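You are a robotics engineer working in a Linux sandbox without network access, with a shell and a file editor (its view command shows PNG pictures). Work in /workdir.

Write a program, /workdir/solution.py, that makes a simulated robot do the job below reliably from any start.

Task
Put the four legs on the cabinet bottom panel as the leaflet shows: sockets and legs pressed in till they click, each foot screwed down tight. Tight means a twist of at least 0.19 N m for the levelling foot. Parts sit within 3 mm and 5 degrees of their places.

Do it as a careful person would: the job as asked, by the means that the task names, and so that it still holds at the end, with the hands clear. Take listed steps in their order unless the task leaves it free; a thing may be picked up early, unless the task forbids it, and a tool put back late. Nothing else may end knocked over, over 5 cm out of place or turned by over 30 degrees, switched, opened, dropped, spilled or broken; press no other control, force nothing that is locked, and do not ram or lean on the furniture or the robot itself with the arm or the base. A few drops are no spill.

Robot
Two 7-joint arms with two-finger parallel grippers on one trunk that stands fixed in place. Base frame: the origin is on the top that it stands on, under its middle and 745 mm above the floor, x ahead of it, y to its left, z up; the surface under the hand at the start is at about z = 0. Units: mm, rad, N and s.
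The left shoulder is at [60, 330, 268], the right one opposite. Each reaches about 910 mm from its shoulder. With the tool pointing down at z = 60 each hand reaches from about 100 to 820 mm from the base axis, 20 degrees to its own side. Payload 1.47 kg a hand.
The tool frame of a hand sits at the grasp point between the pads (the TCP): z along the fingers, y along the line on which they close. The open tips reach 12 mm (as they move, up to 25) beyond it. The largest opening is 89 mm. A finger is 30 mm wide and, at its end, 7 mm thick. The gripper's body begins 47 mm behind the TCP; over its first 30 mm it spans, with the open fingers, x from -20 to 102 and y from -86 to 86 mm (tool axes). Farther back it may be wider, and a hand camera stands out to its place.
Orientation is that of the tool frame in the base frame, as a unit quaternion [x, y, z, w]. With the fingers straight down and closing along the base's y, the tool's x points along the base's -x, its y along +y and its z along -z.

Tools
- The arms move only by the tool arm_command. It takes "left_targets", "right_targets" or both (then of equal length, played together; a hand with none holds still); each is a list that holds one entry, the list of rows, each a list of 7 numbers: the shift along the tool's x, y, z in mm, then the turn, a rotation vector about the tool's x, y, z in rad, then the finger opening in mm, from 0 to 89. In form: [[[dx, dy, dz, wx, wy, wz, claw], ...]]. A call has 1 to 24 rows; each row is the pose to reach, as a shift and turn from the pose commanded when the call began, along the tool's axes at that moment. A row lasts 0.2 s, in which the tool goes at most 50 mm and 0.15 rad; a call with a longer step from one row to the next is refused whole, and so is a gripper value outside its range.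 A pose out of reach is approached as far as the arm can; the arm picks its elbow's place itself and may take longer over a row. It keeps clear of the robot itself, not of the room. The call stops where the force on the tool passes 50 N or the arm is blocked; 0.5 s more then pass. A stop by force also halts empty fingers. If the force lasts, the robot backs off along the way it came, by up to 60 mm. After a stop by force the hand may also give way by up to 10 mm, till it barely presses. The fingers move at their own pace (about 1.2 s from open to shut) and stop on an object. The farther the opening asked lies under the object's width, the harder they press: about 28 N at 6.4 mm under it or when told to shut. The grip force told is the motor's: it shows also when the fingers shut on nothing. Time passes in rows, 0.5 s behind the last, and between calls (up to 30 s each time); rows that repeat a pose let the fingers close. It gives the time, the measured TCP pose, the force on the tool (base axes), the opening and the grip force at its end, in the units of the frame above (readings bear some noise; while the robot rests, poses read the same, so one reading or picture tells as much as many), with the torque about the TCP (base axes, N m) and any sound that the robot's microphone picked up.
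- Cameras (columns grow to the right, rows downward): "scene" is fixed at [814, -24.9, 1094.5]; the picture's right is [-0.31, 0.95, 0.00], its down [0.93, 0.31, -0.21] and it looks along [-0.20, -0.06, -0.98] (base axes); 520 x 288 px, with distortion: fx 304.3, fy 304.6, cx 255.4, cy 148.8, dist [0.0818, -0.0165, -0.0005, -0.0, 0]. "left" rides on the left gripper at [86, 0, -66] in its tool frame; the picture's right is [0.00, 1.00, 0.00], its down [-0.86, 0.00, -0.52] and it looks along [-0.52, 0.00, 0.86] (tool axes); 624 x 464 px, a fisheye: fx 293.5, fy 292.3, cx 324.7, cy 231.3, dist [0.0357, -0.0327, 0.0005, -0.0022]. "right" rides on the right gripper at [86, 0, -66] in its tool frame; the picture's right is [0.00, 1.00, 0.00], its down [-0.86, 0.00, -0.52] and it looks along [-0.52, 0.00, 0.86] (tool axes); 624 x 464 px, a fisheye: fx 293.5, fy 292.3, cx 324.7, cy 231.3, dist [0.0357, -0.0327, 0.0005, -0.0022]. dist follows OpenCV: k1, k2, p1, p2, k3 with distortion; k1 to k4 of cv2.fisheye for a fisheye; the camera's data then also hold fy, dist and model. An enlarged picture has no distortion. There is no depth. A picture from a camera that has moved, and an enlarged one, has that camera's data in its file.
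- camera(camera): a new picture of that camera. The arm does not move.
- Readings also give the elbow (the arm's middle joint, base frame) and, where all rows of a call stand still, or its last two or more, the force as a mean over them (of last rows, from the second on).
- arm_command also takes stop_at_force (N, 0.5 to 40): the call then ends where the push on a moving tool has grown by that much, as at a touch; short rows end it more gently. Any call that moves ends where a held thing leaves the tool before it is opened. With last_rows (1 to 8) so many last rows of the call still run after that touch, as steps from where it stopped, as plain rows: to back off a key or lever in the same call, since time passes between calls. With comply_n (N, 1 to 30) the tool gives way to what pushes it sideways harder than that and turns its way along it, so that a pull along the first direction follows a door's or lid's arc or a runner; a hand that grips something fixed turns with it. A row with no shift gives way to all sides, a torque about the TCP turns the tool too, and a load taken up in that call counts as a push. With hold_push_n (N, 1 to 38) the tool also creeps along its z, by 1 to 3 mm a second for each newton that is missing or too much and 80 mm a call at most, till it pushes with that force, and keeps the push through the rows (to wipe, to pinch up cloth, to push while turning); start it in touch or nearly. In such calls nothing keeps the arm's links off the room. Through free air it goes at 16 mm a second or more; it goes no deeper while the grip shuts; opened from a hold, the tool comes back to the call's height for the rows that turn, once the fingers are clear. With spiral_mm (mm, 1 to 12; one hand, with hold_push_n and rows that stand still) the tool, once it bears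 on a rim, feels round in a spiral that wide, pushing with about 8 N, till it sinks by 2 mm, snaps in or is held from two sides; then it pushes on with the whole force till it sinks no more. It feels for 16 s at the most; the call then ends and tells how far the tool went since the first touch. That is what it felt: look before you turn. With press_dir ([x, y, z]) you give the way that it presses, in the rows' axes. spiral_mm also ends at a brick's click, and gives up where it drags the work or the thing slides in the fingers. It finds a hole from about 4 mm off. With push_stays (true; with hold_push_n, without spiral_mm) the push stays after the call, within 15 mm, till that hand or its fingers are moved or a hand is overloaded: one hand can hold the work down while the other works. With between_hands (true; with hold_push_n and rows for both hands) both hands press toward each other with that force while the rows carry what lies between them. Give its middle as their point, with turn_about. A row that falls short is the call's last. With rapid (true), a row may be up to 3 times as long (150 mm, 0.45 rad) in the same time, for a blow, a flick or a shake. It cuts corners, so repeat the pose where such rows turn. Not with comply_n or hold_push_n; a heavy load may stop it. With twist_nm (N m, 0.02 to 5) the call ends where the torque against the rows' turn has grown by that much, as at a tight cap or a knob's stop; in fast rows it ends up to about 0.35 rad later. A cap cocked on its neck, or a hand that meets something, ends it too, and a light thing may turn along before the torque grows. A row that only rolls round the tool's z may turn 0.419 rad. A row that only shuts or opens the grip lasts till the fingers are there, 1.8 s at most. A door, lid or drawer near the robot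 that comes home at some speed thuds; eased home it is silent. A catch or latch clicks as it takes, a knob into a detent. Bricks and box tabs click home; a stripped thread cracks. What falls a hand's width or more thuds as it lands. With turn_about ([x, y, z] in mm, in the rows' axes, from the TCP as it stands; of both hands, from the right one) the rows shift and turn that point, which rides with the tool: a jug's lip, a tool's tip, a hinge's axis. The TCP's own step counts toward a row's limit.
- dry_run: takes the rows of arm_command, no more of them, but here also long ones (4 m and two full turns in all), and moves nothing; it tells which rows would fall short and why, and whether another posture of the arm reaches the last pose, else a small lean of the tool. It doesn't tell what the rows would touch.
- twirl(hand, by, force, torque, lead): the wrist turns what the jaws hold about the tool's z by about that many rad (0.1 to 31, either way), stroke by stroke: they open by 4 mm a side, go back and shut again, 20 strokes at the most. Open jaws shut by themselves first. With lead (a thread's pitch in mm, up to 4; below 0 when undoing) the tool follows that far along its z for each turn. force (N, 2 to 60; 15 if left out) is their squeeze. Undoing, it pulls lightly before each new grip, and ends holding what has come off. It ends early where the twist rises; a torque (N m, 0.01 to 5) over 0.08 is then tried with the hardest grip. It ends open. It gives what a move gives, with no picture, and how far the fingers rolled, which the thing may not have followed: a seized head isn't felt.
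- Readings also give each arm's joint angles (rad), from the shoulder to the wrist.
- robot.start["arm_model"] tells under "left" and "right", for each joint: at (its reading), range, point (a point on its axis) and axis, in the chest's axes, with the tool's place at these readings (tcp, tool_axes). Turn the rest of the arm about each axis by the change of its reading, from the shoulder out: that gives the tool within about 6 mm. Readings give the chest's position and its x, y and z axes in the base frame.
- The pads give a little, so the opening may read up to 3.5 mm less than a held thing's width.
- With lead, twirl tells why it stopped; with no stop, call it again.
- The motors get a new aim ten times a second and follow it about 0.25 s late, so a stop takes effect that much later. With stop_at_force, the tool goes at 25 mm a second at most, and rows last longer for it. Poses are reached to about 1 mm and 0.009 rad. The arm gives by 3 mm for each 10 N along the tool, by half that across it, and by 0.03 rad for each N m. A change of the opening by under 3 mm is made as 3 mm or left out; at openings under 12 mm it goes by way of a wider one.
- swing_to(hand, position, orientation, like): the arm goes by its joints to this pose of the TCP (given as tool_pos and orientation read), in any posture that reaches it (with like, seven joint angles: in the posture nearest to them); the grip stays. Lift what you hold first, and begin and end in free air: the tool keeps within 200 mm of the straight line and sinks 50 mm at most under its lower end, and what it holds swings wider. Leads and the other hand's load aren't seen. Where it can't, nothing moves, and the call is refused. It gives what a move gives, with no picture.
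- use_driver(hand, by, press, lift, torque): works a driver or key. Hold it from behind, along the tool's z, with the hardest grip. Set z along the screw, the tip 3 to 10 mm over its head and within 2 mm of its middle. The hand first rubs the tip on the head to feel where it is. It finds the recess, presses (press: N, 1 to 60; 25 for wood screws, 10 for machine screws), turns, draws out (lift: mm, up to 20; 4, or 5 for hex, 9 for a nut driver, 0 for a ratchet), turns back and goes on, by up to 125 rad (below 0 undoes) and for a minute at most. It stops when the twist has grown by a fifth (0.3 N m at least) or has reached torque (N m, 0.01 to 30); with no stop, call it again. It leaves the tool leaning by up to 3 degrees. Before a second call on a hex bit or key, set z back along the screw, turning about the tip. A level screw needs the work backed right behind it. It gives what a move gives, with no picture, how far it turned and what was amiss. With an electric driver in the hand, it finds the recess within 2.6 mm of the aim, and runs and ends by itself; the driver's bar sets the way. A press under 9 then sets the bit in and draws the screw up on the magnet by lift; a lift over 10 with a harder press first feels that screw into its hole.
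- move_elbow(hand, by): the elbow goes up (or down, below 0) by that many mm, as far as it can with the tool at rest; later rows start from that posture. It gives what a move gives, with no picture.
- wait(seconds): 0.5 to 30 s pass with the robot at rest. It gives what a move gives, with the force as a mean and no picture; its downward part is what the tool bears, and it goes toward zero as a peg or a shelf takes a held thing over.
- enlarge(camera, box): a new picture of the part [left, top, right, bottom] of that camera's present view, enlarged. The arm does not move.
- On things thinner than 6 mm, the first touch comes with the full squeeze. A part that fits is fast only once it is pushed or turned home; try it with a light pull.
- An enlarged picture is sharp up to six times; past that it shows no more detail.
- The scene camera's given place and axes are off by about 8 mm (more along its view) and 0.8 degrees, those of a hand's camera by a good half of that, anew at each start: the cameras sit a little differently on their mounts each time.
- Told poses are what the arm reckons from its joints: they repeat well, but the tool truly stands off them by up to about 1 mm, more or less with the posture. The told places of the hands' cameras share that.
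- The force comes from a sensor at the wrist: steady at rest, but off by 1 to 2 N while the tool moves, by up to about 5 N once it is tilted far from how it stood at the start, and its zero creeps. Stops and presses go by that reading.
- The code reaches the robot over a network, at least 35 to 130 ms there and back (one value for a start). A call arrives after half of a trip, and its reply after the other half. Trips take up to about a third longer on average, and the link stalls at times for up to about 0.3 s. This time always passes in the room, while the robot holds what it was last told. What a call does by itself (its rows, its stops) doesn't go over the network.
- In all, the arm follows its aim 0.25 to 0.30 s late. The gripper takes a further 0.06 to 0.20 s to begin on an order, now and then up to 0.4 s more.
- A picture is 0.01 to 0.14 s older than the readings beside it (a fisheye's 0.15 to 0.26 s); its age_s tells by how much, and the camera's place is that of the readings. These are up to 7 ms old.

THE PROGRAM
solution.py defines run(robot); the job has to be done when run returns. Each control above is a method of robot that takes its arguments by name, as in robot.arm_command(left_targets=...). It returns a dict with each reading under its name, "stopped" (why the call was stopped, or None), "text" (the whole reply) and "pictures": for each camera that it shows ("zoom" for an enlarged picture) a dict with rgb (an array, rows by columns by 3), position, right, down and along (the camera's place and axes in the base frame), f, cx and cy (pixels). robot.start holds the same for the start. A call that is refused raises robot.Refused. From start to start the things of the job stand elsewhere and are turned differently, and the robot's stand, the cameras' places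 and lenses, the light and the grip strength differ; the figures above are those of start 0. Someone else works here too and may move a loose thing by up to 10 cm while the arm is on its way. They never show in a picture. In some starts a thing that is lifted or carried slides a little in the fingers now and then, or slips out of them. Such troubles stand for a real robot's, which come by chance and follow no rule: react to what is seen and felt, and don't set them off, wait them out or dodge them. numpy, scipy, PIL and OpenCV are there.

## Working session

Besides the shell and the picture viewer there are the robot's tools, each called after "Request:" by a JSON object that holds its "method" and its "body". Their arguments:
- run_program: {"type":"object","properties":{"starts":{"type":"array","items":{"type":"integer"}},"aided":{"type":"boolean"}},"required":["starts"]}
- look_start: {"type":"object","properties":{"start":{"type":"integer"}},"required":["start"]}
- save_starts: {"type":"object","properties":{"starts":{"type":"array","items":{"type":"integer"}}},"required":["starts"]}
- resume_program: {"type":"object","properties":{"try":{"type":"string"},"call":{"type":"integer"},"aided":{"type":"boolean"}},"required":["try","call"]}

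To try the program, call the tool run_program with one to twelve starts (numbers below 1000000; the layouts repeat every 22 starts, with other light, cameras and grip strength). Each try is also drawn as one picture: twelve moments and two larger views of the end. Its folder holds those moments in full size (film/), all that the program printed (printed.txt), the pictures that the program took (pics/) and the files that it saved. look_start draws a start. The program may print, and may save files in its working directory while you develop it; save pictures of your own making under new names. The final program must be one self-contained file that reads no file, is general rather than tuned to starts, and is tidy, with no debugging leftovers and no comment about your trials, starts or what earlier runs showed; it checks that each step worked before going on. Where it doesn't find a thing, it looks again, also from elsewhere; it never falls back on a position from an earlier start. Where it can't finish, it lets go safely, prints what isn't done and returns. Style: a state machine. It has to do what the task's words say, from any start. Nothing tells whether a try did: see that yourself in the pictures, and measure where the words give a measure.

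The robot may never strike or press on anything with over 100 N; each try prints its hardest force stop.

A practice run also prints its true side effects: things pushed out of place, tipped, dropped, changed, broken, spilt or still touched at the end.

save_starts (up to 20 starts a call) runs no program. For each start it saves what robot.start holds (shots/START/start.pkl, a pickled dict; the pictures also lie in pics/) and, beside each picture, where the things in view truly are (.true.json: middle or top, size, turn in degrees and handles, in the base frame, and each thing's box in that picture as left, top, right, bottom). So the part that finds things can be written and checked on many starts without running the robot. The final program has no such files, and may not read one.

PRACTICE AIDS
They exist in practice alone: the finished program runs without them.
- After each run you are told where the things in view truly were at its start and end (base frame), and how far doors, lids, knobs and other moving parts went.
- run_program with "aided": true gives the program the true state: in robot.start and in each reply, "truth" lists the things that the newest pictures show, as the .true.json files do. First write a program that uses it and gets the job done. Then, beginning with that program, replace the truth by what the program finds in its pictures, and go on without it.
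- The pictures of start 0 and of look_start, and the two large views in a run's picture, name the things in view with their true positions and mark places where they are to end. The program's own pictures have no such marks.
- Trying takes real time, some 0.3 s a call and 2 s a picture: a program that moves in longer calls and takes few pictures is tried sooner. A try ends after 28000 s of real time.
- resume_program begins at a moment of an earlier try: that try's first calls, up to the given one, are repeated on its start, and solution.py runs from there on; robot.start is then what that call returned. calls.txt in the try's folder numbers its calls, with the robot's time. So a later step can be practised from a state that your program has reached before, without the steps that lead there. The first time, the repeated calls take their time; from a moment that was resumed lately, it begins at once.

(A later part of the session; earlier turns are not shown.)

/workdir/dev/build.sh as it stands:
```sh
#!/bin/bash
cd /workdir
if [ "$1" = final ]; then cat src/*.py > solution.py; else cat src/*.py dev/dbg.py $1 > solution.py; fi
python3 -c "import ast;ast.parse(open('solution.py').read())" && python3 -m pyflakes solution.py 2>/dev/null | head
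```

```bash
cd /workdir; cat src/50_job.py
```

```text
# ---------------------------------------------------------------- the job

OPEN = 76.0
LOOKOUT_Z, CLEAR_Z = 300.0, 200.0
HOLDER_Y = 350.0                   # from the panel's middle
BOTH_REACH = 110.0                 # in y, either way
THREAD, THREAD_PITCH = 9.0, 3.0
TIGHT = 0.25                       # N m
SWEEP = 2.35                       # of the wrist joint either way
MOST_VISITS = 12                   # to one state for one part


@dataclass(eq=False)
class Task:
    kind: Kind
    arm: Arm
    end: int   # of the panel: 1 is the far one, -1 the near one
    placed: bool = False   # it has entered its seat
    fast: bool = False     # it clicked, or it is tight
    done: bool = False
    last_seen: np.ndarray = None
    knob_down: float = None   # the height of the TCP with the finger tips on a foot that is screwed home

    def __str__(self):
        return f"the {'far' if self.end > 0 else 'near'} {self.arm.name} {self.kind.name}"

    def spot(self, z):
        return spot_on(self.arm.panel, self.end * CORNER_X, self.arm.side * CORNER_Y, z)

    def slot(self):
        return spot_on(self.arm.holder, self.kind.slot_x, -self.end * self.arm.side * SLOT_Y, self.kind.stored_top)

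    def whereabouts(self):
        return self.spot(self.kind.fitted_top) if self.done else self.slot()


class State(Enum):
    CALIBRATE = auto()
    PLAN = auto()
    FIND = auto()
    GRIP = auto()
    AIM = auto()
    ALIGN = auto()
    PRESS_SOCKET = auto()
    PRESS_LEG = auto()
    SET_FOOT = auto()
    SCREW = auto()
    TIGHTEN = auto()
    VERIFY = auto()
    RECOVER = auto()
    SEARCH = auto()
    INSPECT = auto()
    PICK_UP = auto()
    SET_DOWN = auto()
    GIVE_UP = auto()
    PARK = auto()
    END = auto()


FITTING = {SOCKETS: State.PRESS_SOCKET, LEGS: State.PRESS_LEG, FEET: State.SET_FOOT}
AFTER_SETBACK = {State.CALIBRATE: State.CALIBRATE, State.GIVE_UP: State.PARK, State.PARK: State.END}


class Job:
    """The state machine. Each state is the method of that name, and returns the next state."""

    def __init__(self, robot):
        self.arms = [Arm(robot, name) for name in ("left", "right")]
        self.tasks = [Task(kind, arm, end) for kind in (SOCKETS, LEGS, FEET) for arm in self.arms for end in (1, -1)]
        self.task = self.tasks[0]
        self.arm = self.task.arm   # the one at work
        self.part = self.seat = self.hold = None
        self.strips, self.leads = [], []   # where to look for a lost part

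    @property
    def kind(self):
        return self.task.kind

    def run(self):
        state, visits = State.CALIBRATE, Counter()
        while state is not State.END:
            visits[self.task, state] += 1
            if visits[self.task, state] > MOST_VISITS:
                state = State.GIVE_UP
            try:
                state = getattr(self, state.name.lower())()
            except Setback as setback:
                print(f"At {self.task}: {setback}")
                state = AFTER_SETBACK.get(state, State.RECOVER)

    # -------- finding the boards

    def seek(self, arm, shape, half, top, ys):
        for y in ys:
            arm.travel(arm.within_reach(np.array([485.0, y])), LOOKOUT_Z, facing(), LOOKOUT_Z)
            for match in find_boards(arm.look(), shape, half, top):
                if match.share > 0.68 and abs(match.pose[Y] - y) < 200:
                    return match.pose
        raise Setback("a board isn't to be seen")

    def seek_panel(self, arm):
        y = -75.0 if arm.panel is None else arm.panel[Y]
        arm.panel = self.seek(arm, PANEL, PANEL_HALF, PANEL_TOP, y + arm.side * np.array([60.0, 150.0, -40.0]))

    def seek_holder(self, arm):
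        ys = arm.panel[Y] + arm.side * (HOLDER_Y + np.array([0.0, -80.0, 40.0]))
        arm.holder = self.seek(arm, HOLDER, HOLDER_HALF, HOLDER_TOP, ys)

    def stand_by(self, arm):
        y = -75.0 if arm.panel is None else arm.panel[Y]
        arm.travel([485.0, y + arm.side * HOLDER_Y], LOOKOUT_Z, facing(), LOOKOUT_Z)

    def hand_over(self, arm):
        if arm is not self.arm:
            self.stand_by(self.arm)
            self.arm = arm

    def calibrate(self):
        for arm in self.arms:
            arm.face()
            self.stand_by(arm)
        for arm in (arm for arm in self.arms if arm.holder is None):
            self.seek_panel(arm)
            views = []
            for z in (200.0, 130.0):
                arm.travel(spot_on(arm.panel, 0.0, arm.side * (300 - z), z), z, facing(), CLEAR_Z)
                views.append(arm.look())
            arm.travel(spot_on(arm.panel, 0.0, arm.side * CORNER_Y, 0.0), 260.0, facing(), 260.0)
            for wrist in SWEEP * np.array([-1, -1 / 3, 1 / 3, 1]):
                arm.wind(wrist)
                arm.stand()
                views.append(arm.look())
            arm.face()
            result = calibrate(views, arm.panel)
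            if result is None:
                raise Setback("the pictures of the panel don't agree")
            arm.mount, arm.panel = result
            self.seek_holder(arm)
        return State.PLAN

    def plan(self):
        waiting = [task for task in self.tasks if not task.done]
        if not waiting:
            return State.PARK
        self.task = waiting[0]
        self.seat, self.task.last_seen = self.task.spot(self.kind.seat_top), self.task.slot()
        return State.FIND

    # -------- fetching a part

    def look_down_on(self, guess, span=7, **options):
        self.hand_over(self.task.arm)
        self.arm.travel(guess, guess[Z] + 75, facing(guess[YAW]), CLEAR_Z)
        return locate(self.arm.look(), self.kind.shape, guess, span, **{"free": self.kind.free, **options})

    def find(self):
        self.task.arm.claw = OPEN
        match = self.look_down_on(self.task.slot())
        if match.share < 0.55:
            self.seek_holder(self.arm)
            match = self.look_down_on(self.task.slot())
        if match.share < 0.55:
            return self.begin_search()
        self.part = match.pose
        return State.GRIP

    def grip(self):
        arm, kind, part = self.arm, self.kind, self.part
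        arm.claw = OPEN
        arm.go(part[:3] + (FINGER_REACH + 10) * UP, facing(part[YAW]), within=1.0)
        if arm.lower(part[Z] + kind.grip_rise, 6):
            raise Setback("the fingers met something")
        arm.go(part[:3] + kind.grip_rise * UP, within=0.7)
        match = locate(arm.look(), kind.shape, part, 5, (*kind.free, Z))
        if match.share < 0.45 or apart(match.pose, part) > 4:
            raise Setback("it has gone")
        arm.set_claw(0.0)
        if abs(arm.gap - kind.width) > 3:
            raise Setback("the grip failed")
        self.hold = Hold.of(arm, part, match.pose)
        if self.task.placed:
            return FITTING[kind]
        arm.rise(arm.position[Z] + 30, step=10)
        return State.AIM

    def aim(self):
        arm, kind = self.arm, self.kind
        guess = self.task.spot(kind.seat_top)
        arm.travel(guess, kind.aim_z, facing(guess[YAW]), max(kind.aim_z, 170.0))
        view = arm.look()
        self.hold.follow(arm, view, kind)
        if self.hold.askew:
            return State.SET_DOWN
        match = locate(view, kind.seat, guess, 7, kind.free)
        if match.share < (0.7 if kind is SOCKETS else 0.45):
            self.seek_panel(arm)
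            return State.AIM
        self.seat = match.pose
        arm.panel[:2] += (match.pose - guess)[:2]
        return State.ALIGN

    def align(self):
        arm, kind = self.arm, self.kind
        arm.go(*self.hold.tool_for(self.seat + np.r_[(kind.length + 7) * UP, 0, 0, 0]), within=0.5)
        view = arm.look()
        if kind is not SOCKETS and not self.over_socket(view):
            return State.AIM
        slid = self.hold.follow(arm, view, kind)
        return State.SET_DOWN if self.hold.askew else State.ALIGN if slid else FITTING[kind]

    def over_socket(self, view):
        """Whether the socket under a held leg or foot still stands where it stood."""
        socket = pose_at(*self.seat[:2], SOCKETS.fitted_top, self.arm.panel[YAW])
        match = locate(view, FLANGE, socket, 3)
        return match.share > 0.8 and apart(match.pose, socket) < 4

    # -------- fitting it

    def over_home(self):
        """How far the held part's top stands above where it is to end."""
        return self.hold.pose(self.arm)[Z] - self.kind.fitted_top

    def let_go(self):
        self.arm.set_claw(self.kind.width + 20)
        self.hold = None

    def enter(self, rim):
        """Lowers the held part into its seat, and feels round for it if it stays on the rim."""
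        arm = self.arm
        arm.last_sound = None
        if self.task.placed:
            return
        if not arm.lower(arm.position[Z] - self.over_home() - 2, 4, step=2):
            raise Setback("nothing takes it")
        if self.over_home() > rim:
            arm.push(8, rows=5, comply_n=1.5)
        if self.over_home() > rim:
            arm.push(22, spiral_mm=3)
        if self.over_home() > rim and not arm.clicked:
            raise Setback("it doesn't go in")
        self.task.placed = True

    def press_socket(self):
        self.enter(rim=9.0)
        for force in (16, 28, 37):
            if not self.arm.clicked:
                self.arm.push(force, comply_n=1.5)
        self.task.fast = self.arm.clicked
        self.let_go()
        return State.VERIFY

    def press_leg(self):
        self.enter(rim=10.0)
        if not self.arm.clicked:
            self.arm.push(23, rows=10)
        if not self.arm.clicked:
            self.arm.push(32, comply_n=1.5)
        self.task.fast = self.arm.clicked
        self.let_go()
        return State.VERIFY

    def set_foot(self):
        """Lets the foot go with its stud in the leg, short of the thread, where the grip could lever the leg out."""
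        arm = self.arm
        for _ in range(3):
            arm.lower(arm.position[Z] - self.over_home() + THREAD + 4, 2.5, step=1.5)
            if self.over_home() < THREAD + 10.5:
                break
        else:
            raise Setback("its stud doesn't go in")
        view = arm.look()
        if not self.over_socket(view):
            raise Setback("nothing takes it")
        arm.jaw_middle = view.in_tool(fit([view], FOOT, self.hold.pose(arm), (X, Y, Z)).pose[:3])[Y]
        self.part = self.seat[:2] - self.hold.offset[Y] * arm.axes[:2, Y]
        self.let_go()
        return State.SCREW

    def touch_knob(self, highest, lowest):
        """Sets the finger tips on the knob from above, and tells the force that was read in free air."""
        arm = self.arm
        arm.go([*self.part[:2], highest + 4.5], within=0.8)
        in_air = arm.force[Z]
        if not arm.lower(lowest - 3, 1.5, step=1):
            raise Setback("the knob isn't there")
        return in_air

    def screw(self):
        """Runs the foot down with the finger tips on its top: a grip from the sides could lever the leg out."""
        arm, task = self.arm, self.task
        task.placed = True
        lowest = task.knob_down or self.kind.fitted_top + THREAD + FINGER_REACH
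        highest = lowest + 10
        arm.rise(highest + 6)
        arm.claw = 38.0
        for _ in range(14):
            arm.wind(-SWEEP)
            in_air = self.touch_knob(highest, lowest)
            task.knob_down = task.knob_down or min(arm.position[Z], lowest + 2) - THREAD
            needed = (arm.position[Z] - task.knob_down) / THREAD_PITCH * 2 * np.pi / 0.75 + 0.3
            arm.roll(np.clip(needed, 0.8, 2 * SWEEP), hold_push_n=max(2.6 + in_air, 1.0))
            highest = lowest = arm.position[Z]
            arm.rise(highest + 7, step=4)
            if needed < 2 * SWEEP:
                return State.TIGHTEN
        raise Setback("it doesn't go down")

    def straddle_knob(self):
        """Brings the open fingers down beside the knob, both equally far from it."""
        arm = self.arm
        knob = pose_at(*self.seat[:2], self.kind.fitted_top)
        arm.claw = 68.0
        arm.face(self.seat[YAW])
        arm.go([*self.part[:2], knob[Z] + FINGER_REACH + 6], facing(self.seat[YAW]), within=1.0)
        if arm.lower(knob[Z] - 1, 3):
            raise Setback("the fingers met something")
        arm.stand()
        for _ in range(10):
            view = arm.look()
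            match = locate(view, FOOT, knob, 3, (X, Y, Z))
            if match.share < 0.5:
                raise Setback("the knob isn't there")
            miss = arm.axes.T @ (match.pose[:3] - arm.position)
            miss[Y:] = view.in_tool(match.pose[:3])[Y] - arm.jaw_middle, 0.0
            if abs(miss[Y]) < 0.2 and abs(miss[X]) < 1.5:
                return
            arm.nudge(miss * [0.6, 0.8, 0.0])

    def tighten(self):
        arm = self.arm
        self.straddle_knob()
        slack, unseated = arm.twist, arm.popped
        for opening in (60.0, 57.0, 0.0):
            arm.set_claw(opening)
        if unseated:
            arm.push(23, comply_n=1.5)
        for _ in range(16):
            if arm.popped or arm.twist - slack > TIGHT:
                break
            arm.roll(0.05)
        self.task.fast = arm.twist - slack > TIGHT
        slipped = arm.popped
        self.let_go()
        arm.rise(self.kind.fitted_top + FINGER_REACH + 8, step=25)
        if slipped or arm.popped:
            return State.TIGHTEN
        return State.VERIFY if self.task.fast else State.SCREW

    def verify(self):
        arm, kind, task = self.arm, self.kind, self.task
        arm.rise(kind.fitted_top + 60, step=25)
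        arm.face(self.seat[YAW])
        home = pose_at(*self.seat[:2], kind.fitted_top, self.seat[YAW])
        options = {"free": (*kind.free, Z), "rises": (0.0, 4.0, 8.0)}
        match = self.look_down_on(home, 4, **options)
        if match.share < 0.5:
            self.seek_panel(arm)
            self.seat, home = task.spot(kind.seat_top), task.spot(kind.fitted_top)
            match = self.look_down_on(home, **options)
        if match.share < 0.5 and task.fast:
            raise Setback("it isn't to be seen in its place")
        if match.share < 0.5:
            task.placed, task.last_seen = False, home
            return self.begin_search()
        if task.fast and not arm.popped and np.linalg.norm(match.pose[:3] - home[:3]) < 6:
            task.done = True
            return State.PLAN
        self.part = match.pose
        return State.SCREW if kind is FEET else State.GRIP

    # -------- when things go wrong

    def recover(self):
        arm, task = self.arm, self.task
        if self.hold and arm.holding and not task.placed:
            arm.rise(self.kind.aim_z, step=20)
            return State.SET_DOWN if self.hold.askew else State.AIM
        if self.hold:
            self.hold, task.last_seen = None, arm.position
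        at_seat = task.placed or arm is task.arm and apart(arm.position, self.seat) < 20
        self.withdraw()
        return State.VERIFY if at_seat else State.FIND

    def withdraw(self):
        """Opens the fingers just clear of what is between them, and takes the hand up and away."""
        arm = self.arm
        arm.set_claw(min(max(arm.claw, arm.gap + 16), 89.0))
        if tilt_of(-arm.axes[:, Z]) > 0.2:
            arm.move(arm.position - APPROACH * arm.axes[:, Z], step=15)
        arm.straighten()
        arm.set_claw(OPEN)

    def spare_spot(self):
        """The free middle of the panel, or as near to it as both hands get."""
        panel = self.task.arm.panel
        return pose_at(panel[X], np.clip(panel[Y], -BOTH_REACH, BOTH_REACH), PANEL_TOP)

    def known_things(self):
        return ([(PANEL, self.arm.panel)] + [(HOLDER, arm.holder) for arm in self.arms]
                + [(task.kind.loose, task.whereabouts()) for task in self.tasks if task is not self.task])

    def over_boards(self, y):
        """The y nearest to this one at which the hand keeps off what may stand beside the table."""
        return np.clip(y, self.arms[1].holder[Y] - 30, self.arms[0].holder[Y] + 30)

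    def begin_search(self, leads=()):
        ys = self.task.last_seen[Y] + self.task.arm.side * np.array([0.0, -180.0, 180.0, -360.0, 360.0, -540.0])
        self.strips, self.leads = [y for y in ys if abs(y - self.over_boards(y)) < 120], list(leads)
        return self.next_look()

    def next_look(self):
        return State.INSPECT if self.leads else State.SEARCH if self.strips else State.GIVE_UP

    def look_round(self, spot, z, tiles, span, guesses=()):
        """Looks at a spot from three sides with the hand that is nearer, and tells how the lost part might lie."""
        own, shape = self.task.arm, self.kind.loose
        beyond = own.side * (spot[Y] - self.spare_spot()[Y]) < -40
        self.hand_over(next(arm for arm in self.arms if (arm is not own) == beyond))
        arm, views = self.arm, []
        arm.claw = OPEN
        for dx, dy in ((-60, 0), (40, 80), (40, -80)):
            place = np.array([np.clip(spot[X], 470.0, 570.0) + dx, self.over_boards(spot[Y] + dy)])
            arm.travel(arm.within_reach(place), z, facing(), z)
            views.append(arm.look())
            for thing in self.known_things():
                views[-1].blank(*thing)
        spins = 6 if YAW in self.kind.free else 1
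        return fit_loose(views, shape, [*guesses, *guess_loose(views, shape, spins, tiles, span)])

    def search(self):
        """Looks over the next strip of the table for the lost part."""
        y = self.strips.pop(0)
        tiles = [np.array([x, y + dy]) for x in np.linspace(LEAFLET_X + 45, BRINK_X - 45, 4) for dy in (-48.0, 48.0)]
        for match in self.look_round([520.0, y], LOOKOUT_Z, tiles, 50):
            if match.evidence > 55 and len(self.leads) < 2 and all(apart(match.pose, at) > 40 for at in self.leads):
                self.leads.append(match.pose)
        return self.next_look()

    def inspect(self):
        """Looks closely where the lost part may lie."""
        lead = self.leads.pop(0)
        middle = middle_of(self.kind.loose, lead)
        matches = self.look_round(middle, 240.0, [middle], 35, [lead])
        if not matches or matches[0].evidence < 70:
            return self.next_look()
        part = self.part = self.task.last_seen = matches[0].pose
        if tilt_of(axes_of(part)[:, Z]) < 0.12 and apart(part, self.spare_spot()) < 30:
            yaw = wrap(part[YAW], np.pi) if YAW in self.kind.free else 0.0
            match = self.look_down_on(pose_at(*part[:2], PANEL_TOP + self.kind.length, yaw))
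            if match.share > 0.55:
                self.part = match.pose
                return State.GRIP
        return State.PICK_UP

    def pick_up(self):
        """Takes a fallen part as it lies."""
        arm = self.arm
        arm.claw = self.kind.opening
        way = arm.first_way(self.part, ways_to_pick(self.kind, self.part, Terrain(self.known_things())))
        if way is None:
            print(f"At {self.task}: the hand can't get at where it lies")
            return self.next_look()
        position, axes = way
        arm.lean_in(position - APPROACH * axes[:, Z], axes)
        arm.move(position, step=3, stop_at_force=5)
        if np.linalg.norm(arm.position - position) > 8:
            raise Setback("the fingers met something")
        arm.set_claw(0.0)
        if not arm.holding:
            raise Setback("the grip failed")
        self.hold = Hold.of(arm, self.part, self.part, askew=True)
        arm.rise(arm.position[Z] + 30, step=10)
        return State.SET_DOWN

    def set_down(self):
        """Stands the held part on the panel to be gripped anew, or lays it there if it can't be turned so far."""
        arm, spot = self.arm, self.spare_spot()
        ways = ways_to_set_down(self.kind, self.hold, spot, self.task.arm.side, Terrain(self.known_things()))
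        way = arm.first_way(spot, ways)
        if way is None or not arm.holding:
            raise Setback("it can't be set down")
        position, axes = way
        arm.lean_in(position + 16 * UP, axes)
        arm.lower(position[Z] - 8, 3, step=1.2)
        self.task.last_seen, self.hold = self.hold.pose(arm), None
        self.withdraw()
        return self.begin_search([self.task.last_seen])

    # -------- the end

    def give_up(self):
        print("Not done:", ", ".join(str(task) for task in self.tasks if not task.done))
        if self.hold and self.arm.holding and not self.task.placed:
            self.set_down()
        else:
            self.withdraw()
        return State.PARK

    def park(self):
        for arm in self.arms:
            self.stand_by(arm)
        return State.END


def run(robot):
    Job(robot).run()
```

```bash
cd /workdir; cat dev/dbg.py dev/drop.py dev/lg.sh dev/short.sh dev/rec.sh dev/py.sh; cat /tmp/s4.py; ls runs | tail -20
```

```text
# ================= development logging (not part of the final program)
import pickle as _pickle
np.set_printoptions(precision=2, suppress=True, linewidth=250)
_D = dict(state='', task='', views=[], calls=0, truth={})
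_LOG = open('log.txt', 'w')
def _log(*a):
    print(*a, file=_LOG, flush=True)
def _tell(truth):
    out = []
    for t in truth or []:
        if 'centre' in t: out.append((t['name'], t['centre'], t.get('yaw'), t.get('tilt')))
    return out
class _Robot:
    def __init__(s, r): s.r = r; s.start = r.start; s.Refused = r.Refused
    def __getattr__(s, n):
        f = getattr(s.r, n)
        def call(**k):
            r = f(**k); _D['calls'] += 1; _D['reply'] = r
            if n == 'arm_command':
                h = 'left' if 'left_targets' in k else 'right'; rows = k[h + '_targets'][0]
                o = {a: b for a, b in k.items() if 'targets' not in a}
                R = Rotation.from_quat(r[h + '_orientation']).as_matrix()
                _log(f"  #{_D['calls']} {r['time_s']} {h[0]} n{len(rows)} {np.array(rows[-1])} {o or ''} -> {r[h+'_tool_pos']} tilt{np.round(R[:2,2]*1000).astype(int)} F{r[h+'_force']} T{r[h+'_wrist_torque']} g{r[h+'_finger_gap']} j7 {r[h+'_joint angles'][6]:.2f} e[{r[h+'_joint angles'][0]:.2f} {r[h+'_joint angles'][1]:.2f} {r[h+'_joint angles'][2]:.2f}]",
                     (r['stopped'] or '')[:110], 'HEARD ' + str(r['heard']) if r.get('heard') else '')
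            elif r.get('heard'): _log('  HEARD', n, r['heard'])
            if r.get('heard') and r['heard'] != 'snap': print('heard', r['heard'], _D['state'], _D['task'], '#', _D['calls'])
            return r
        return call
_look = Arm.look
def _lk(self):
    v = _look(self); r = _D['reply']; p = r['pictures'][self.name]
    import cv2 as _c
    n = len(_D['views'])
    job = _D['job']
    meta = dict(n=n, call=_D['calls'], state=_D['state'], task=_D['task'], arm=self.name, mount=self.mount.copy(), gap=self.gap, position=self.position, axes=self.axes,
                pic={k: p[k] for k in p if k != 'rgb'}, truth=_tell(r.get('truth')), hold=None if job.hold is None else (job.hold.offset.copy(), job.hold.axes.copy()),
                part=job.part, seat=job.seat, panel=None if self.panel is None else self.panel.copy(), holder=self.holder)
    _D['views'].append(meta)
    _pickle.dump(_D['views'], open('views.pkl', 'wb'))
    near = [t for t in meta['truth'] if np.hypot(t[1][0] - self.position[0], t[1][1] - self.position[1]) < 45]
    _log(f"  #{_D['calls']} look {n} {self.name}", near or '')
    return v
Arm.look = _lk
_locate = locate
_refit = refit_held
def refit_held(view, shape, pose, free):
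    m = _refit(view, shape, pose, free)
    d = m.pose - pose
    _log('     held moved', d[:3], np.degrees(d[3:]), 'share %.2f' % m.share)
    if np.abs(d[:3]).max() > 2.2 or np.abs(d[3:]).max() > .025 or m.share < .55: print('held moved', _D['task'], '#', _D['calls'], d[:3], np.degrees(d[3:]), round(m.share, 2))
    return m
def locate(view, shape, pose, span, free=(X, Y), rises=(0.0,)):
    m = _locate(view, shape, pose, span, free, rises)
    if _D['state'] == 'tighten': _log('     off centre', round(view.in_tool(m.pose[:3])[Y] - _D['job'].arm.jaw_middle, 2))
    name = [k for k, v in globals().items() if v is shape]
    _log('     locate', name[:1], m.pose[:3], np.degrees(m.pose[3:]), 'moved', (m.pose - pose)[:3], 'share %.2f' % m.share)
    return m
_fb = find_boards
def find_boards(*a):
    ms = _fb(*a); _log('     boards', [(m.pose[:4], round(m.share, 2)) for m in ms]); return ms
_cal = calibrate
def calibrate(*a):
    r = _cal(*a); _log('     calibrate', r and (r[0][:3], r[0][3:] * 1000, r[1])); return r
def _wrap_state(name):
    f = getattr(Job, name)
    def g(self):
        _D.update(state=name, task=str(self.task), job=self); _log(name.upper(), self.task)
        try: return f(self)
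        except Setback as e:
            _log('SETBACK', e); print('  in', name, '#', _D['calls']); raise
    setattr(Job, name, g)
for _s in State:
    if _s is not State.END: _wrap_state(_s.name.lower())
_run = run
def run(robot):
    _run(_Robot(robot)); print('calls', _D['calls'], 'looks', len(_D['views']))
_fl = fit_loose
def fit_loose(views, shape, guesses):
    ms = _fl(views, shape, guesses); shown = []
    for m in ms:
        mid = middle_of(shape, m.pose)
        if len(shown) < 2 and all(apart(mid, o) > 30 for o in shown):
            shown.append(mid); _log('     loose', mid, 'tilt %.0f yaw %.0f share %.2f ev %.0f' % (np.degrees(tilt_of(axes_of(m.pose)[:, Z])), np.degrees(m.pose[YAW]), m.share, m.evidence))
    job = _D['job']
    near = lambda t: min(apart(t[1], p) for s, p in job.known_things() if s is shape) > 8
    _log('     truly', [t for t in _tell(_D['reply'].get('truth')) if job.kind.name == t[0].split()[-1] and near(t)])
    return ms
_fw = Arm.first_way
def _first_way(self, spot, ways):
    way = _fw(self, spot, ways)
    if way is None: _log('     way none of', len(ways)); return None
    p, a = way
    _log('     way', [i for i, w in enumerate(ways) if w[0] is p], 'of', len(ways), p, 'yaw %.0f lean %.0f' % (np.degrees(yaw_of(a)), np.degrees(tilt_of(-a[:, Z])) * np.sign(a[Z, X])))
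    return way
Arm.first_way = _first_way


# practice only: lets some parts go on their way to the panel, once each
_dropped = set()
_aim = Job.aim
def _aim_drop(self):
    arm, task, kind = self.arm, self.task, self.kind
    rng = _D.setdefault('rng', np.random.default_rng(int(abs(arm.robot.start['left_tool_pos'][0]) * 10)))
    if task not in _dropped:
        _dropped.add(task)
        if rng.random() < DROP[kind.name]:
            goal = task.spot(0)[:3]; z = max(kind.aim_z, 170.); arm.rise(z); goal[Z] = z
            shift = arm.axes.T @ (goal - arm.position); n = int(np.ceil(np.linalg.norm(shift) / 40)); k = rng.integers(0, n)
            rows = [[*map(float, shift * min(1, (i + 1) / n)), 0., 0., 0., 0. if i < k else kind.width + 8] for i in range(min(n + 2, k + 3))]
            arm.note(arm.robot.arm_command(**{arm.name + '_targets': [rows]})); arm.claw = kind.width + 8
            _log('DROPPED', task, k, n); print('dropped', task, '#', _D['calls'])
            raise Setback('dropped on purpose')
    return _aim(self)
Job.aim = _aim_drop
DROP = dict(socket=0.5, leg=0.3, foot=0.4)
#!/bin/bash
# lg.sh run from to
sed -n "/#$2 /,/#$3 /p" /workdir/runs/$1/log.txt | sed -E "s/stopped in row/STOP/; s/ \((left|right) hand\): the force on the tool changed.*//; s/ e\[.*\]//; s/ +/ /g; s/0\. /0 /g; s/'stop_at_force'/saf/; s/'hold_push_n'/push/" | cut -c1-${4:-230}
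#!/bin/bash
sed -E "s/ e\[[^]]*\]//; s/ +/ /g; s/0\. /0 /g; s/stopped in row/STOP/; s/ \((left|right) hand\): the force on the tool changed.*(HEARD.*)/ \2/; s/ \((left|right) hand\): the force on the tool changed.*//; s/'stop_at_force'/saf/; s/'hold_push_n'/push/; s/\('leg socket'[^)]*\), //; s/cabinet //; s/levelling //" | cut -c1-${1:-200}
#!/bin/bash
# rec.sh run... : the recovery steps of runs
for r in "$@"; do echo "=== $r"; awk '/DROPPED/{on=1} /^PLAN/{on=0} on' /workdir/runs/$r/log.txt | grep -E "^[A-Z]|loose|truly|way " | grep -vE "^(ALIGN|PRESS|VERIFY|RECOVER|AIM|SCREW|TIGHTEN|SET_FOOT)" | sed -E "s/^(SEARCH|INSPECT|PICK_UP|SET_DOWN|GRIP|FIND|GIVE_UP) .*/\1/; s/\('[a-z ]+', //g; s/ +/ /g" | cut -c1-130 | awk '/^[A-Z]/{printf "\n%s",$0; next} {printf " |%s",$0}' | cut -c1-220; echo; done
#!/bin/bash
# py.sh script : runs with vt preloaded
cd /workdir; (echo "import sys; sys.path.insert(0,'/workdir/dev')"; echo "from vt import *"; cat ${1:--}) > /tmp/_s.py; python3 /tmp/_s.py "${@:2}"
M=views('054_start25')
for i in (48,49,50,51):
    m=M[i]; v=view_of(m); t=[t for t in m['truth'] if t[0]=='leg socket' and np.hypot(t[1][0]-404,t[1][1]+245)<10][0]
    p=pose_at(t[1][0],t[1][1],t[1][2]+19.5,np.radians(-3))
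    r=locate(v,SOCKET,p,4,(X,Y,YAW,Z)); r2=refit_held(v,SOCKET,p,(X,Y,YAW)); print(t,r.pose[:3],np.degrees(r.pose[3]),r.share,np.degrees(r2.pose[3]),r2.share)
050_start49
050_start50
050_start51
050_start52
050_start53
050_start54
050_start55
051_start56
051_start57
051_start58
051_start59
052_start0
053_start22
053_start23
053_start24
053_start25
054_start22
054_start23
054_start24
054_start25
```

```bash
cd /workdir; dev/build.sh final; wc -l solution.py; cp -r src /tmp/src_v055
```

```text
1348 solution.py
```

Request:
{"method": "run_program", "body": {"starts": [60,61,62,63,64,65]}}

```text
start 60: the program ran to its end; ended at 790 s after 580 calls; force stops 0; side effects: none; picture: runs/055_start60/film.png
truly, at the start (base frame, mm): leg socket middle [591.0, -474.0, 31.0], turned 90.0 degrees; cabinet leg middle [401.0, -476.0, 59.0], turned 90.0 degrees; levelling foot middle [496.0, -475.0, 27.0], turned 90.0 degrees; leg socket middle [590.0, -382.0, 31.0], turned 90.0 degrees; cabinet leg middle [400.0, -384.0, 59.0], turned 90.0 degrees; levelling foot middle [495.0, -383.0, 27.0], turned 90.0 degrees; leg socket middle [571.0, 238.0, 31.0], turned 89.0 degrees; cabinet leg middle [381.0, 240.0, 59.0], turned 89.0 degrees; levelling foot middle [476.0, 239.0, 27.0], turned 89.0 degrees; leg socket middle [572.0, 330.0, 31.0], turned 89.0 degrees; cabinet leg middle [382.0, 332.0, 59.0], turned 89.0 degrees; levelling foot middle [477.0, 331.0, 27.0], turned 89.0 degrees; cabinet bottom panel middle [485.0, -75.0, 9.0], turned 90.0 degrees; cabinet base leaflet middle [187.0, -38.0, 133.0], turned 94.0 degrees; leg holder middle [495.0, -429.0, 11.0], turned 90.0 degrees; leg holder middle [477.0, 285.0, 11.0], turned 89.0 degrees
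truly, at the end (base frame, mm): leg socket middle [404.0, -245.0, 27.0], turned 90.0 degrees; cabinet leg middle [404.0, -245.0, 79.0], turned 83.0 degrees; levelling foot middle [404.0, -245.0, 129.0], turned 93.0 degrees; leg socket middle [564.0, -245.0, 27.0], turned 90.0 degrees; cabinet leg middle [564.0, -245.0, 79.0], turned 82.0 degrees; levelling foot middle [564.0, -245.0, 129.0], turned 98.0 degrees; leg socket middle [565.0, 95.0, 27.0], turned 90.0 degrees; cabinet leg middle [565.0, 95.0, 79.0], turned 90.0 degrees; levelling foot middle [565.0, 95.0, 129.0], turned 98.0 degrees; leg socket middle [405.0, 95.0, 27.0], turned 90.0 degrees; cabinet leg middle [405.0, 95.0, 79.0], turned 90.0 degrees; levelling foot middle [405.0, 95.0, 129.0], turned 99.0 degrees; leg holder middle [495.0, -429.0, 11.0], turned 90.0 degrees; leg holder middle [477.0, 285.0, 11.0], turned 89.0 degrees
truly, parts that move: vice handle turns from 0 (shut) to 4900 (open) degrees: 0 at the start, 0 to 0 on the way, 0 at the end
At the near right foot: its stud doesn't go in
At the near right foot: its stud doesn't go in

start 61: the program ran to its end; ended at 752 s after 507 calls; force stops 0; side effects: none; picture: runs/055_start61/film.png
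truly, at the start (base frame, mm): leg socket middle [580.0, -471.0, 31.0], turned 90.0 degrees; cabinet leg middle [390.0, -471.0, 59.0], turned 90.0 degrees; levelling foot middle [485.0, -471.0, 27.0], turned 90.0 degrees; leg socket middle [580.0, -379.0, 31.0], turned 90.0 degrees; cabinet leg middle [390.0, -379.0, 59.0], turned 90.0 degrees; levelling foot middle [485.0, -379.0, 27.0], turned 90.0 degrees; leg socket middle [548.0, 241.0, 31.0], turned 89.0 degrees; cabinet leg middle [358.0, 246.0, 59.0], turned 89.0 degrees; levelling foot middle [453.0, 243.0, 27.0], turned 89.0 degrees; leg socket middle [550.0, 333.0, 31.0], turned 89.0 degrees; cabinet leg middle [361.0, 338.0, 59.0], turned 89.0 degrees; levelling foot middle [456.0, 335.0, 27.0], turned 89.0 degrees; cabinet base leaflet middle [226.0, -202.0, 133.0], turned 92.0 degrees; leg holder middle [454.0, 289.0, 11.0], turned 89.0 degrees; cabinet bottom panel middle [485.0, -75.0, 9.0], turned 90.0 degrees; leg holder middle [485.0, -425.0, 11.0], turned 90.0 degrees
truly, at the end (base frame, mm): leg socket middle [405.0, -245.0, 27.0], turned 90.0 degrees; cabinet leg middle [405.0, -245.0, 79.0], turned 90.0 degrees; levelling foot middle [405.0, -245.0, 129.0], turned 101.0 degrees; leg socket middle [565.0, -245.0, 27.0], turned 90.0 degrees; cabinet leg middle [565.0, -245.0, 79.0], turned 90.0 degrees; levelling foot middle [565.0, -245.0, 129.0], turned 100.0 degrees; leg socket middle [565.0, 95.0, 27.0], turned 90.0 degrees; cabinet leg middle [565.0, 95.0, 79.0], turned 90.0 degrees; levelling foot middle [565.0, 95.0, 129.0], turned 102.0 degrees; leg socket middle [405.0, 95.0, 27.0], turned 90.0 degrees; cabinet leg middle [405.0, 95.0, 79.0], turned 90.0 degrees; levelling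 foot middle [405.0, 95.0, 129.0], turned 99.0 degrees; leg holder middle [485.0, -425.0, 11.0], turned 90.0 degrees; leg holder middle [454.0, 289.0, 11.0], turned 89.0 degrees; cabinet base leaflet middle [226.0, -202.0, 133.0], turned 92.0 degrees

start 62: the program ran to its end; ended at 819 s after 592 calls; force stops 0; side effects: none; picture: runs/055_start62/film.png
truly, at the start (base frame, mm): leg socket middle [580.0, -371.0, 31.0], turned 90.0 degrees; cabinet leg middle [390.0, -371.0, 59.0], turned 90.0 degrees; levelling foot middle [485.0, -371.0, 27.0], turned 90.0 degrees; leg socket middle [580.0, -279.0, 31.0], turned 90.0 degrees; cabinet leg middle [390.0, -279.0, 59.0], turned 90.0 degrees; levelling foot middle [485.0, -279.0, 27.0], turned 90.0 degrees; leg socket middle [568.0, 338.0, 31.0], turned 92.0 degrees; cabinet leg middle [378.0, 332.0, 59.0], turned 92.0 degrees; levelling foot middle [473.0, 335.0, 27.0], turned 92.0 degrees; leg socket middle [565.0, 430.0, 31.0], turned 92.0 degrees; cabinet leg middle [375.0, 424.0, 59.0], turned 92.0 degrees; levelling foot middle [470.0, 427.0, 27.0], turned 92.0 degrees; cabinet bottom panel middle [485.0, 25.0, 9.0], turned 90.0 degrees; leg holder middle [485.0, -325.0, 11.0], turned 90.0 degrees; leg holder middle [471.0, 381.0, 11.0], turned 92.0 degrees; cabinet base leaflet middle [183.0, -32.0, 133.0], turned 89.0 degrees
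truly, at the end (base frame, mm): leg socket middle [405.0, -145.0, 27.0], turned 90.0 degrees; cabinet leg middle [405.0, -145.0, 79.0], turned 90.0 degrees; levelling foot middle [405.0, -145.0, 129.0], turned 100.0 degrees; leg socket middle [565.0, -144.0, 27.0], turned 90.0 degrees; cabinet leg middle [565.0, -145.0, 79.0], turned 90.0 degrees; levelling foot middle [565.0, -145.0, 129.0], turned 100.0 degrees; leg socket middle [565.0, 195.0, 27.0], turned 90.0 degrees; cabinet leg middle [565.0, 195.0, 79.0], turned 90.0 degrees; levelling foot middle [565.0, 195.0, 129.0], turned 98.0 degrees; leg socket middle [405.0, 195.0, 27.0], turned 90.0 degrees; cabinet leg middle [405.0, 194.0, 79.0], turned 66.0 degrees; levelling foot middle [405.0, 194.0, 129.0], turned 76.0 degrees; leg holder middle [485.0, -325.0, 11.0], turned 90.0 degrees; leg holder middle [471.0, 381.0, 11.0], turned 92.0 degrees

start 63: the program ran to its end; ended at 789 s after 555 calls; force stops 0; side effects: none; picture: runs/055_start63/film.png
truly, at the start (base frame, mm): leg socket middle [578.0, -537.0, 31.0], turned 88.0 degrees; cabinet leg middle [388.0, -530.0, 59.0], turned 88.0 degrees; levelling foot middle [483.0, -534.0, 27.0], turned 88.0 degrees; leg socket middle [581.0, -445.0, 31.0], turned 88.0 degrees; cabinet leg middle [392.0, -438.0, 59.0], turned 88.0 degrees; levelling foot middle [486.0, -442.0, 27.0], turned 88.0 degrees; leg socket middle [560.0, 189.0, 31.0], turned 91.0 degrees; cabinet leg middle [370.0, 185.0, 59.0], turned 91.0 degrees; levelling foot middle [465.0, 187.0, 27.0], turned 91.0 degrees; leg socket middle [558.0, 281.0, 31.0], turned 91.0 degrees; cabinet leg middle [368.0, 277.0, 59.0], turned 91.0 degrees; levelling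 foot middle [463.0, 279.0, 27.0], turned 91.0 degrees; cabinet bottom panel middle [485.0, -125.0, 9.0], turned 90.0 degrees; leg holder middle [464.0, 233.0, 11.0], turned 91.0 degrees; cabinet base leaflet middle [191.0, -52.0, 133.0], turned 87.0 degrees; leg holder middle [485.0, -488.0, 11.0], turned 88.0 degrees
truly, at the end (base frame, mm): leg socket middle [405.0, -295.0, 27.0], turned 90.0 degrees; cabinet leg middle [405.0, -295.0, 79.0], turned 90.0 degrees; levelling foot middle [405.0, -295.0, 129.0], turned 100.0 degrees; leg socket middle [565.0, -295.0, 27.0], turned 90.0 degrees; cabinet leg middle [565.0, -295.0, 79.0], turned 90.0 degrees; levelling foot middle [565.0, -295.0, 129.0], turned 101.0 degrees; leg socket middle [565.0, 44.0, 27.0], turned 90.0 degrees; cabinet leg middle [565.0, 44.0, 79.0], turned 87.0 degrees; levelling foot middle [565.0, 44.0, 129.0], turned 95.0 degrees; leg socket middle [405.0, 44.0, 27.0], turned 90.0 degrees; cabinet leg middle [405.0, 45.0, 79.0], turned 90.0 degrees; levelling foot middle [405.0, 45.0, 129.0], turned 101.0 degrees; leg holder middle [485.0, -488.0, 11.0], turned 88.0 degrees; leg holder middle [464.0, 232.0, 11.0], turned 91.0 degrees
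truly, parts that move: vice handle turns from 0 (shut) to 4900 (open) degrees: 0 at the start, 0 to 0 on the way, 0 at the end

start 64: the program ran to its end; ended at 791 s after 560 calls; force stops 0; side effects: none; picture: runs/055_start64/film.png
truly, at the start (base frame, mm): leg socket middle [579.0, -375.0, 31.0], turned 91.0 degrees; cabinet leg middle [389.0, -378.0, 59.0], turned 91.0 degrees; levelling foot middle [484.0, -376.0, 27.0], turned 91.0 degrees; leg socket middle [578.0, -283.0, 31.0], turned 91.0 degrees; cabinet leg middle [388.0, -286.0, 59.0], turned 91.0 degrees; levelling foot middle [483.0, -284.0, 27.0], turned 91.0 degrees; leg socket middle [574.0, 334.0, 31.0], turned 85.0 degrees; cabinet leg middle [385.0, 350.0, 59.0], turned 85.0 degrees; levelling foot middle [480.0, 342.0, 27.0], turned 85.0 degrees; leg socket middle [582.0, 426.0, 31.0], turned 85.0 degrees; cabinet leg middle [393.0, 442.0, 59.0], turned 85.0 degrees; levelling foot middle [487.0, 434.0, 27.0], turned 85.0 degrees; cabinet bottom panel middle [485.0, 25.0, 9.0], turned 90.0 degrees; leg holder middle [483.0, -330.0, 11.0], turned 91.0 degrees; cabinet base leaflet middle [192.0, -27.0, 133.0], turned 92.0 degrees; leg holder middle [483.0, 388.0, 11.0], turned 85.0 degrees
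truly, at the end (base frame, mm): leg socket middle [405.0, -145.0, 27.0], turned 90.0 degrees; cabinet leg middle [405.0, -144.0, 79.0], turned 78.0 degrees; levelling foot middle [405.0, -144.0, 129.0], turned 90.0 degrees; leg socket middle [565.0, -145.0, 27.0], turned 90.0 degrees; cabinet leg middle [565.0, -145.0, 79.0], turned 90.0 degrees; levelling foot middle [565.0, -145.0, 129.0], turned 100.0 degrees; leg socket middle [565.0, 195.0, 27.0], turned 90.0 degrees; cabinet leg middle [565.0, 195.0, 79.0], turned 88.0 degrees; levelling foot middle [565.0, 195.0, 129.0], turned 98.0 degrees; leg socket middle [405.0, 195.0, 27.0], turned 90.0 degrees; cabinet leg middle [405.0, 195.0, 79.0], turned 90.0 degrees; levelling foot middle [405.0, 195.0, 129.0], turned 99.0 degrees; leg holder middle [483.0, 388.0, 11.0], turned 85.0 degrees; leg holder middle [483.0, -330.0, 11.0], turned 91.0 degrees

start 65: the program ran to its end; ended at 808 s after 561 calls; force stops 0; side effects: none; picture: runs/055_start65/film.png
truly, at the start (base frame, mm): leg socket middle [580.0, -471.0, 31.0], turned 90.0 degrees; cabinet leg middle [390.0, -471.0, 59.0], turned 90.0 degrees; levelling foot middle [485.0, -471.0, 27.0], turned 90.0 degrees; leg socket middle [580.0, -379.0, 31.0], turned 90.0 degrees; cabinet leg middle [390.0, -379.0, 59.0], turned 90.0 degrees; levelling foot middle [485.0, -379.0, 27.0], turned 90.0 degrees; leg socket middle [580.0, 229.0, 31.0], turned 90.0 degrees; cabinet leg middle [390.0, 229.0, 59.0], turned 90.0 degrees; levelling foot middle [485.0, 229.0, 27.0], turned 90.0 degrees; leg socket middle [580.0, 321.0, 31.0], turned 90.0 degrees; cabinet leg middle [390.0, 321.0, 59.0], turned 90.0 degrees; levelling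 foot middle [485.0, 321.0, 27.0], turned 90.0 degrees; cabinet bottom panel middle [485.0, -75.0, 9.0], turned 90.0 degrees; cabinet base leaflet middle [180.0, -43.0, 133.0], turned 85.0 degrees; leg holder middle [485.0, -425.0, 11.0], turned 90.0 degrees; leg holder middle [485.0, 275.0, 11.0], turned 90.0 degrees
truly, at the end (base frame, mm): leg socket middle [405.0, -245.0, 27.0], turned 90.0 degrees; cabinet leg middle [405.0, -245.0, 79.0], turned 90.0 degrees; levelling foot middle [405.0, -245.0, 129.0], turned 101.0 degrees; leg socket middle [565.0, -245.0, 27.0], turned 90.0 degrees; cabinet leg middle [565.0, -245.0, 79.0], turned 90.0 degrees; levelling foot middle [565.0, -245.0, 129.0], turned 104.0 degrees; leg socket middle [565.0, 94.0, 27.0], turned 90.0 degrees; cabinet leg middle [565.0, 95.0, 79.0], turned 90.0 degrees; levelling foot middle [565.0, 95.0, 129.0], turned 100.0 degrees; leg socket middle [405.0, 95.0, 27.0], turned 90.0 degrees; cabinet leg middle [405.0, 95.0, 79.0], turned 90.0 degrees; levelling foot middle [405.0, 95.0, 129.0], turned 100.0 degrees; leg holder middle [485.0, -425.0, 11.0], turned 90.0 degrees; leg holder middle [485.0, 275.0, 11.0], turned 90.0 degrees
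truly, parts that move: vice handle turns from 0 (shut) to 4900 (open) degrees: 0 at the start, 0 to 0 on the way, 0 at the end
```

View /workdir/runs/055_start62/film.png

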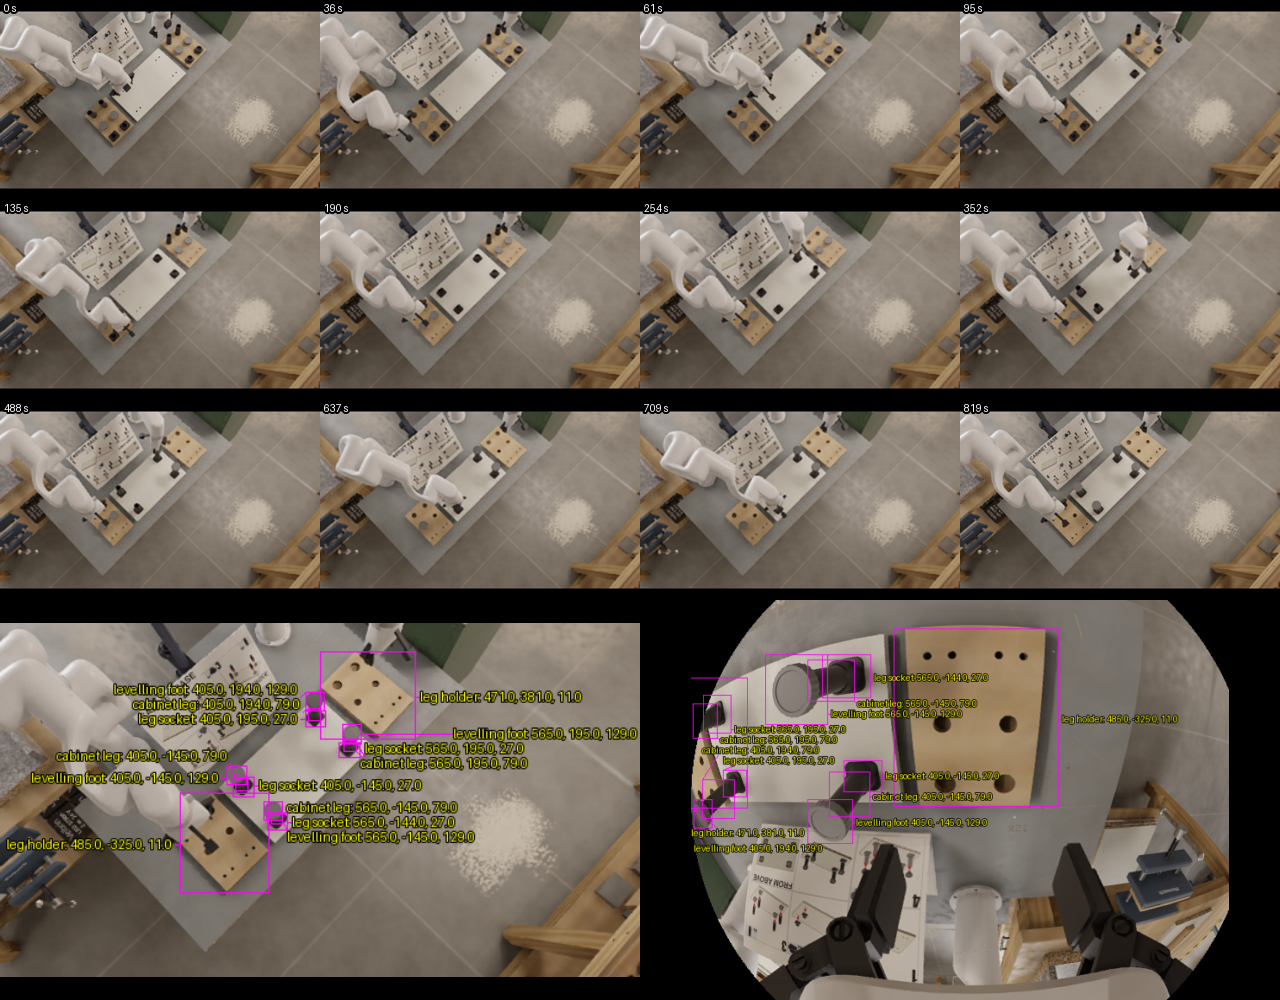

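```bash
cd /workdir; ls runs/055_start62; sed -n 1,5p runs/055_start62/calls.txt | cut -c1-300; tail -3 runs/055_start62/calls.txt | cut -c1-300; for r in runs/050_* runs/051_*; do echo $r $(grep -c "HEARD.*pop" $r/log.txt) $(grep -c SETBACK $r/log.txt); done
```

```text
calls.txt
film
film.png
pics
printed.txt
solution.py
1 2.2 s arm_command
2 3.6 s arm_command
3 5.8 s arm_command
4 6.8 s arm_command
5 9.3 s arm_command
590 816.1 s camera
591 817.1 s arm_command
592 818.9 s arm_command
runs/050_start46 0 0
runs/050_start47 2 0
runs/050_start48 0 1
runs/050_start49 1 0
runs/050_start50 2 0
runs/050_start51 0 0
runs/050_start52 0 0
runs/050_start53 0 0
runs/050_start54 0 0
runs/050_start55 0 0
runs/051_start56 0 0
runs/051_start57 0 0
runs/051_start58 0 0
runs/051_start59 0 0
```

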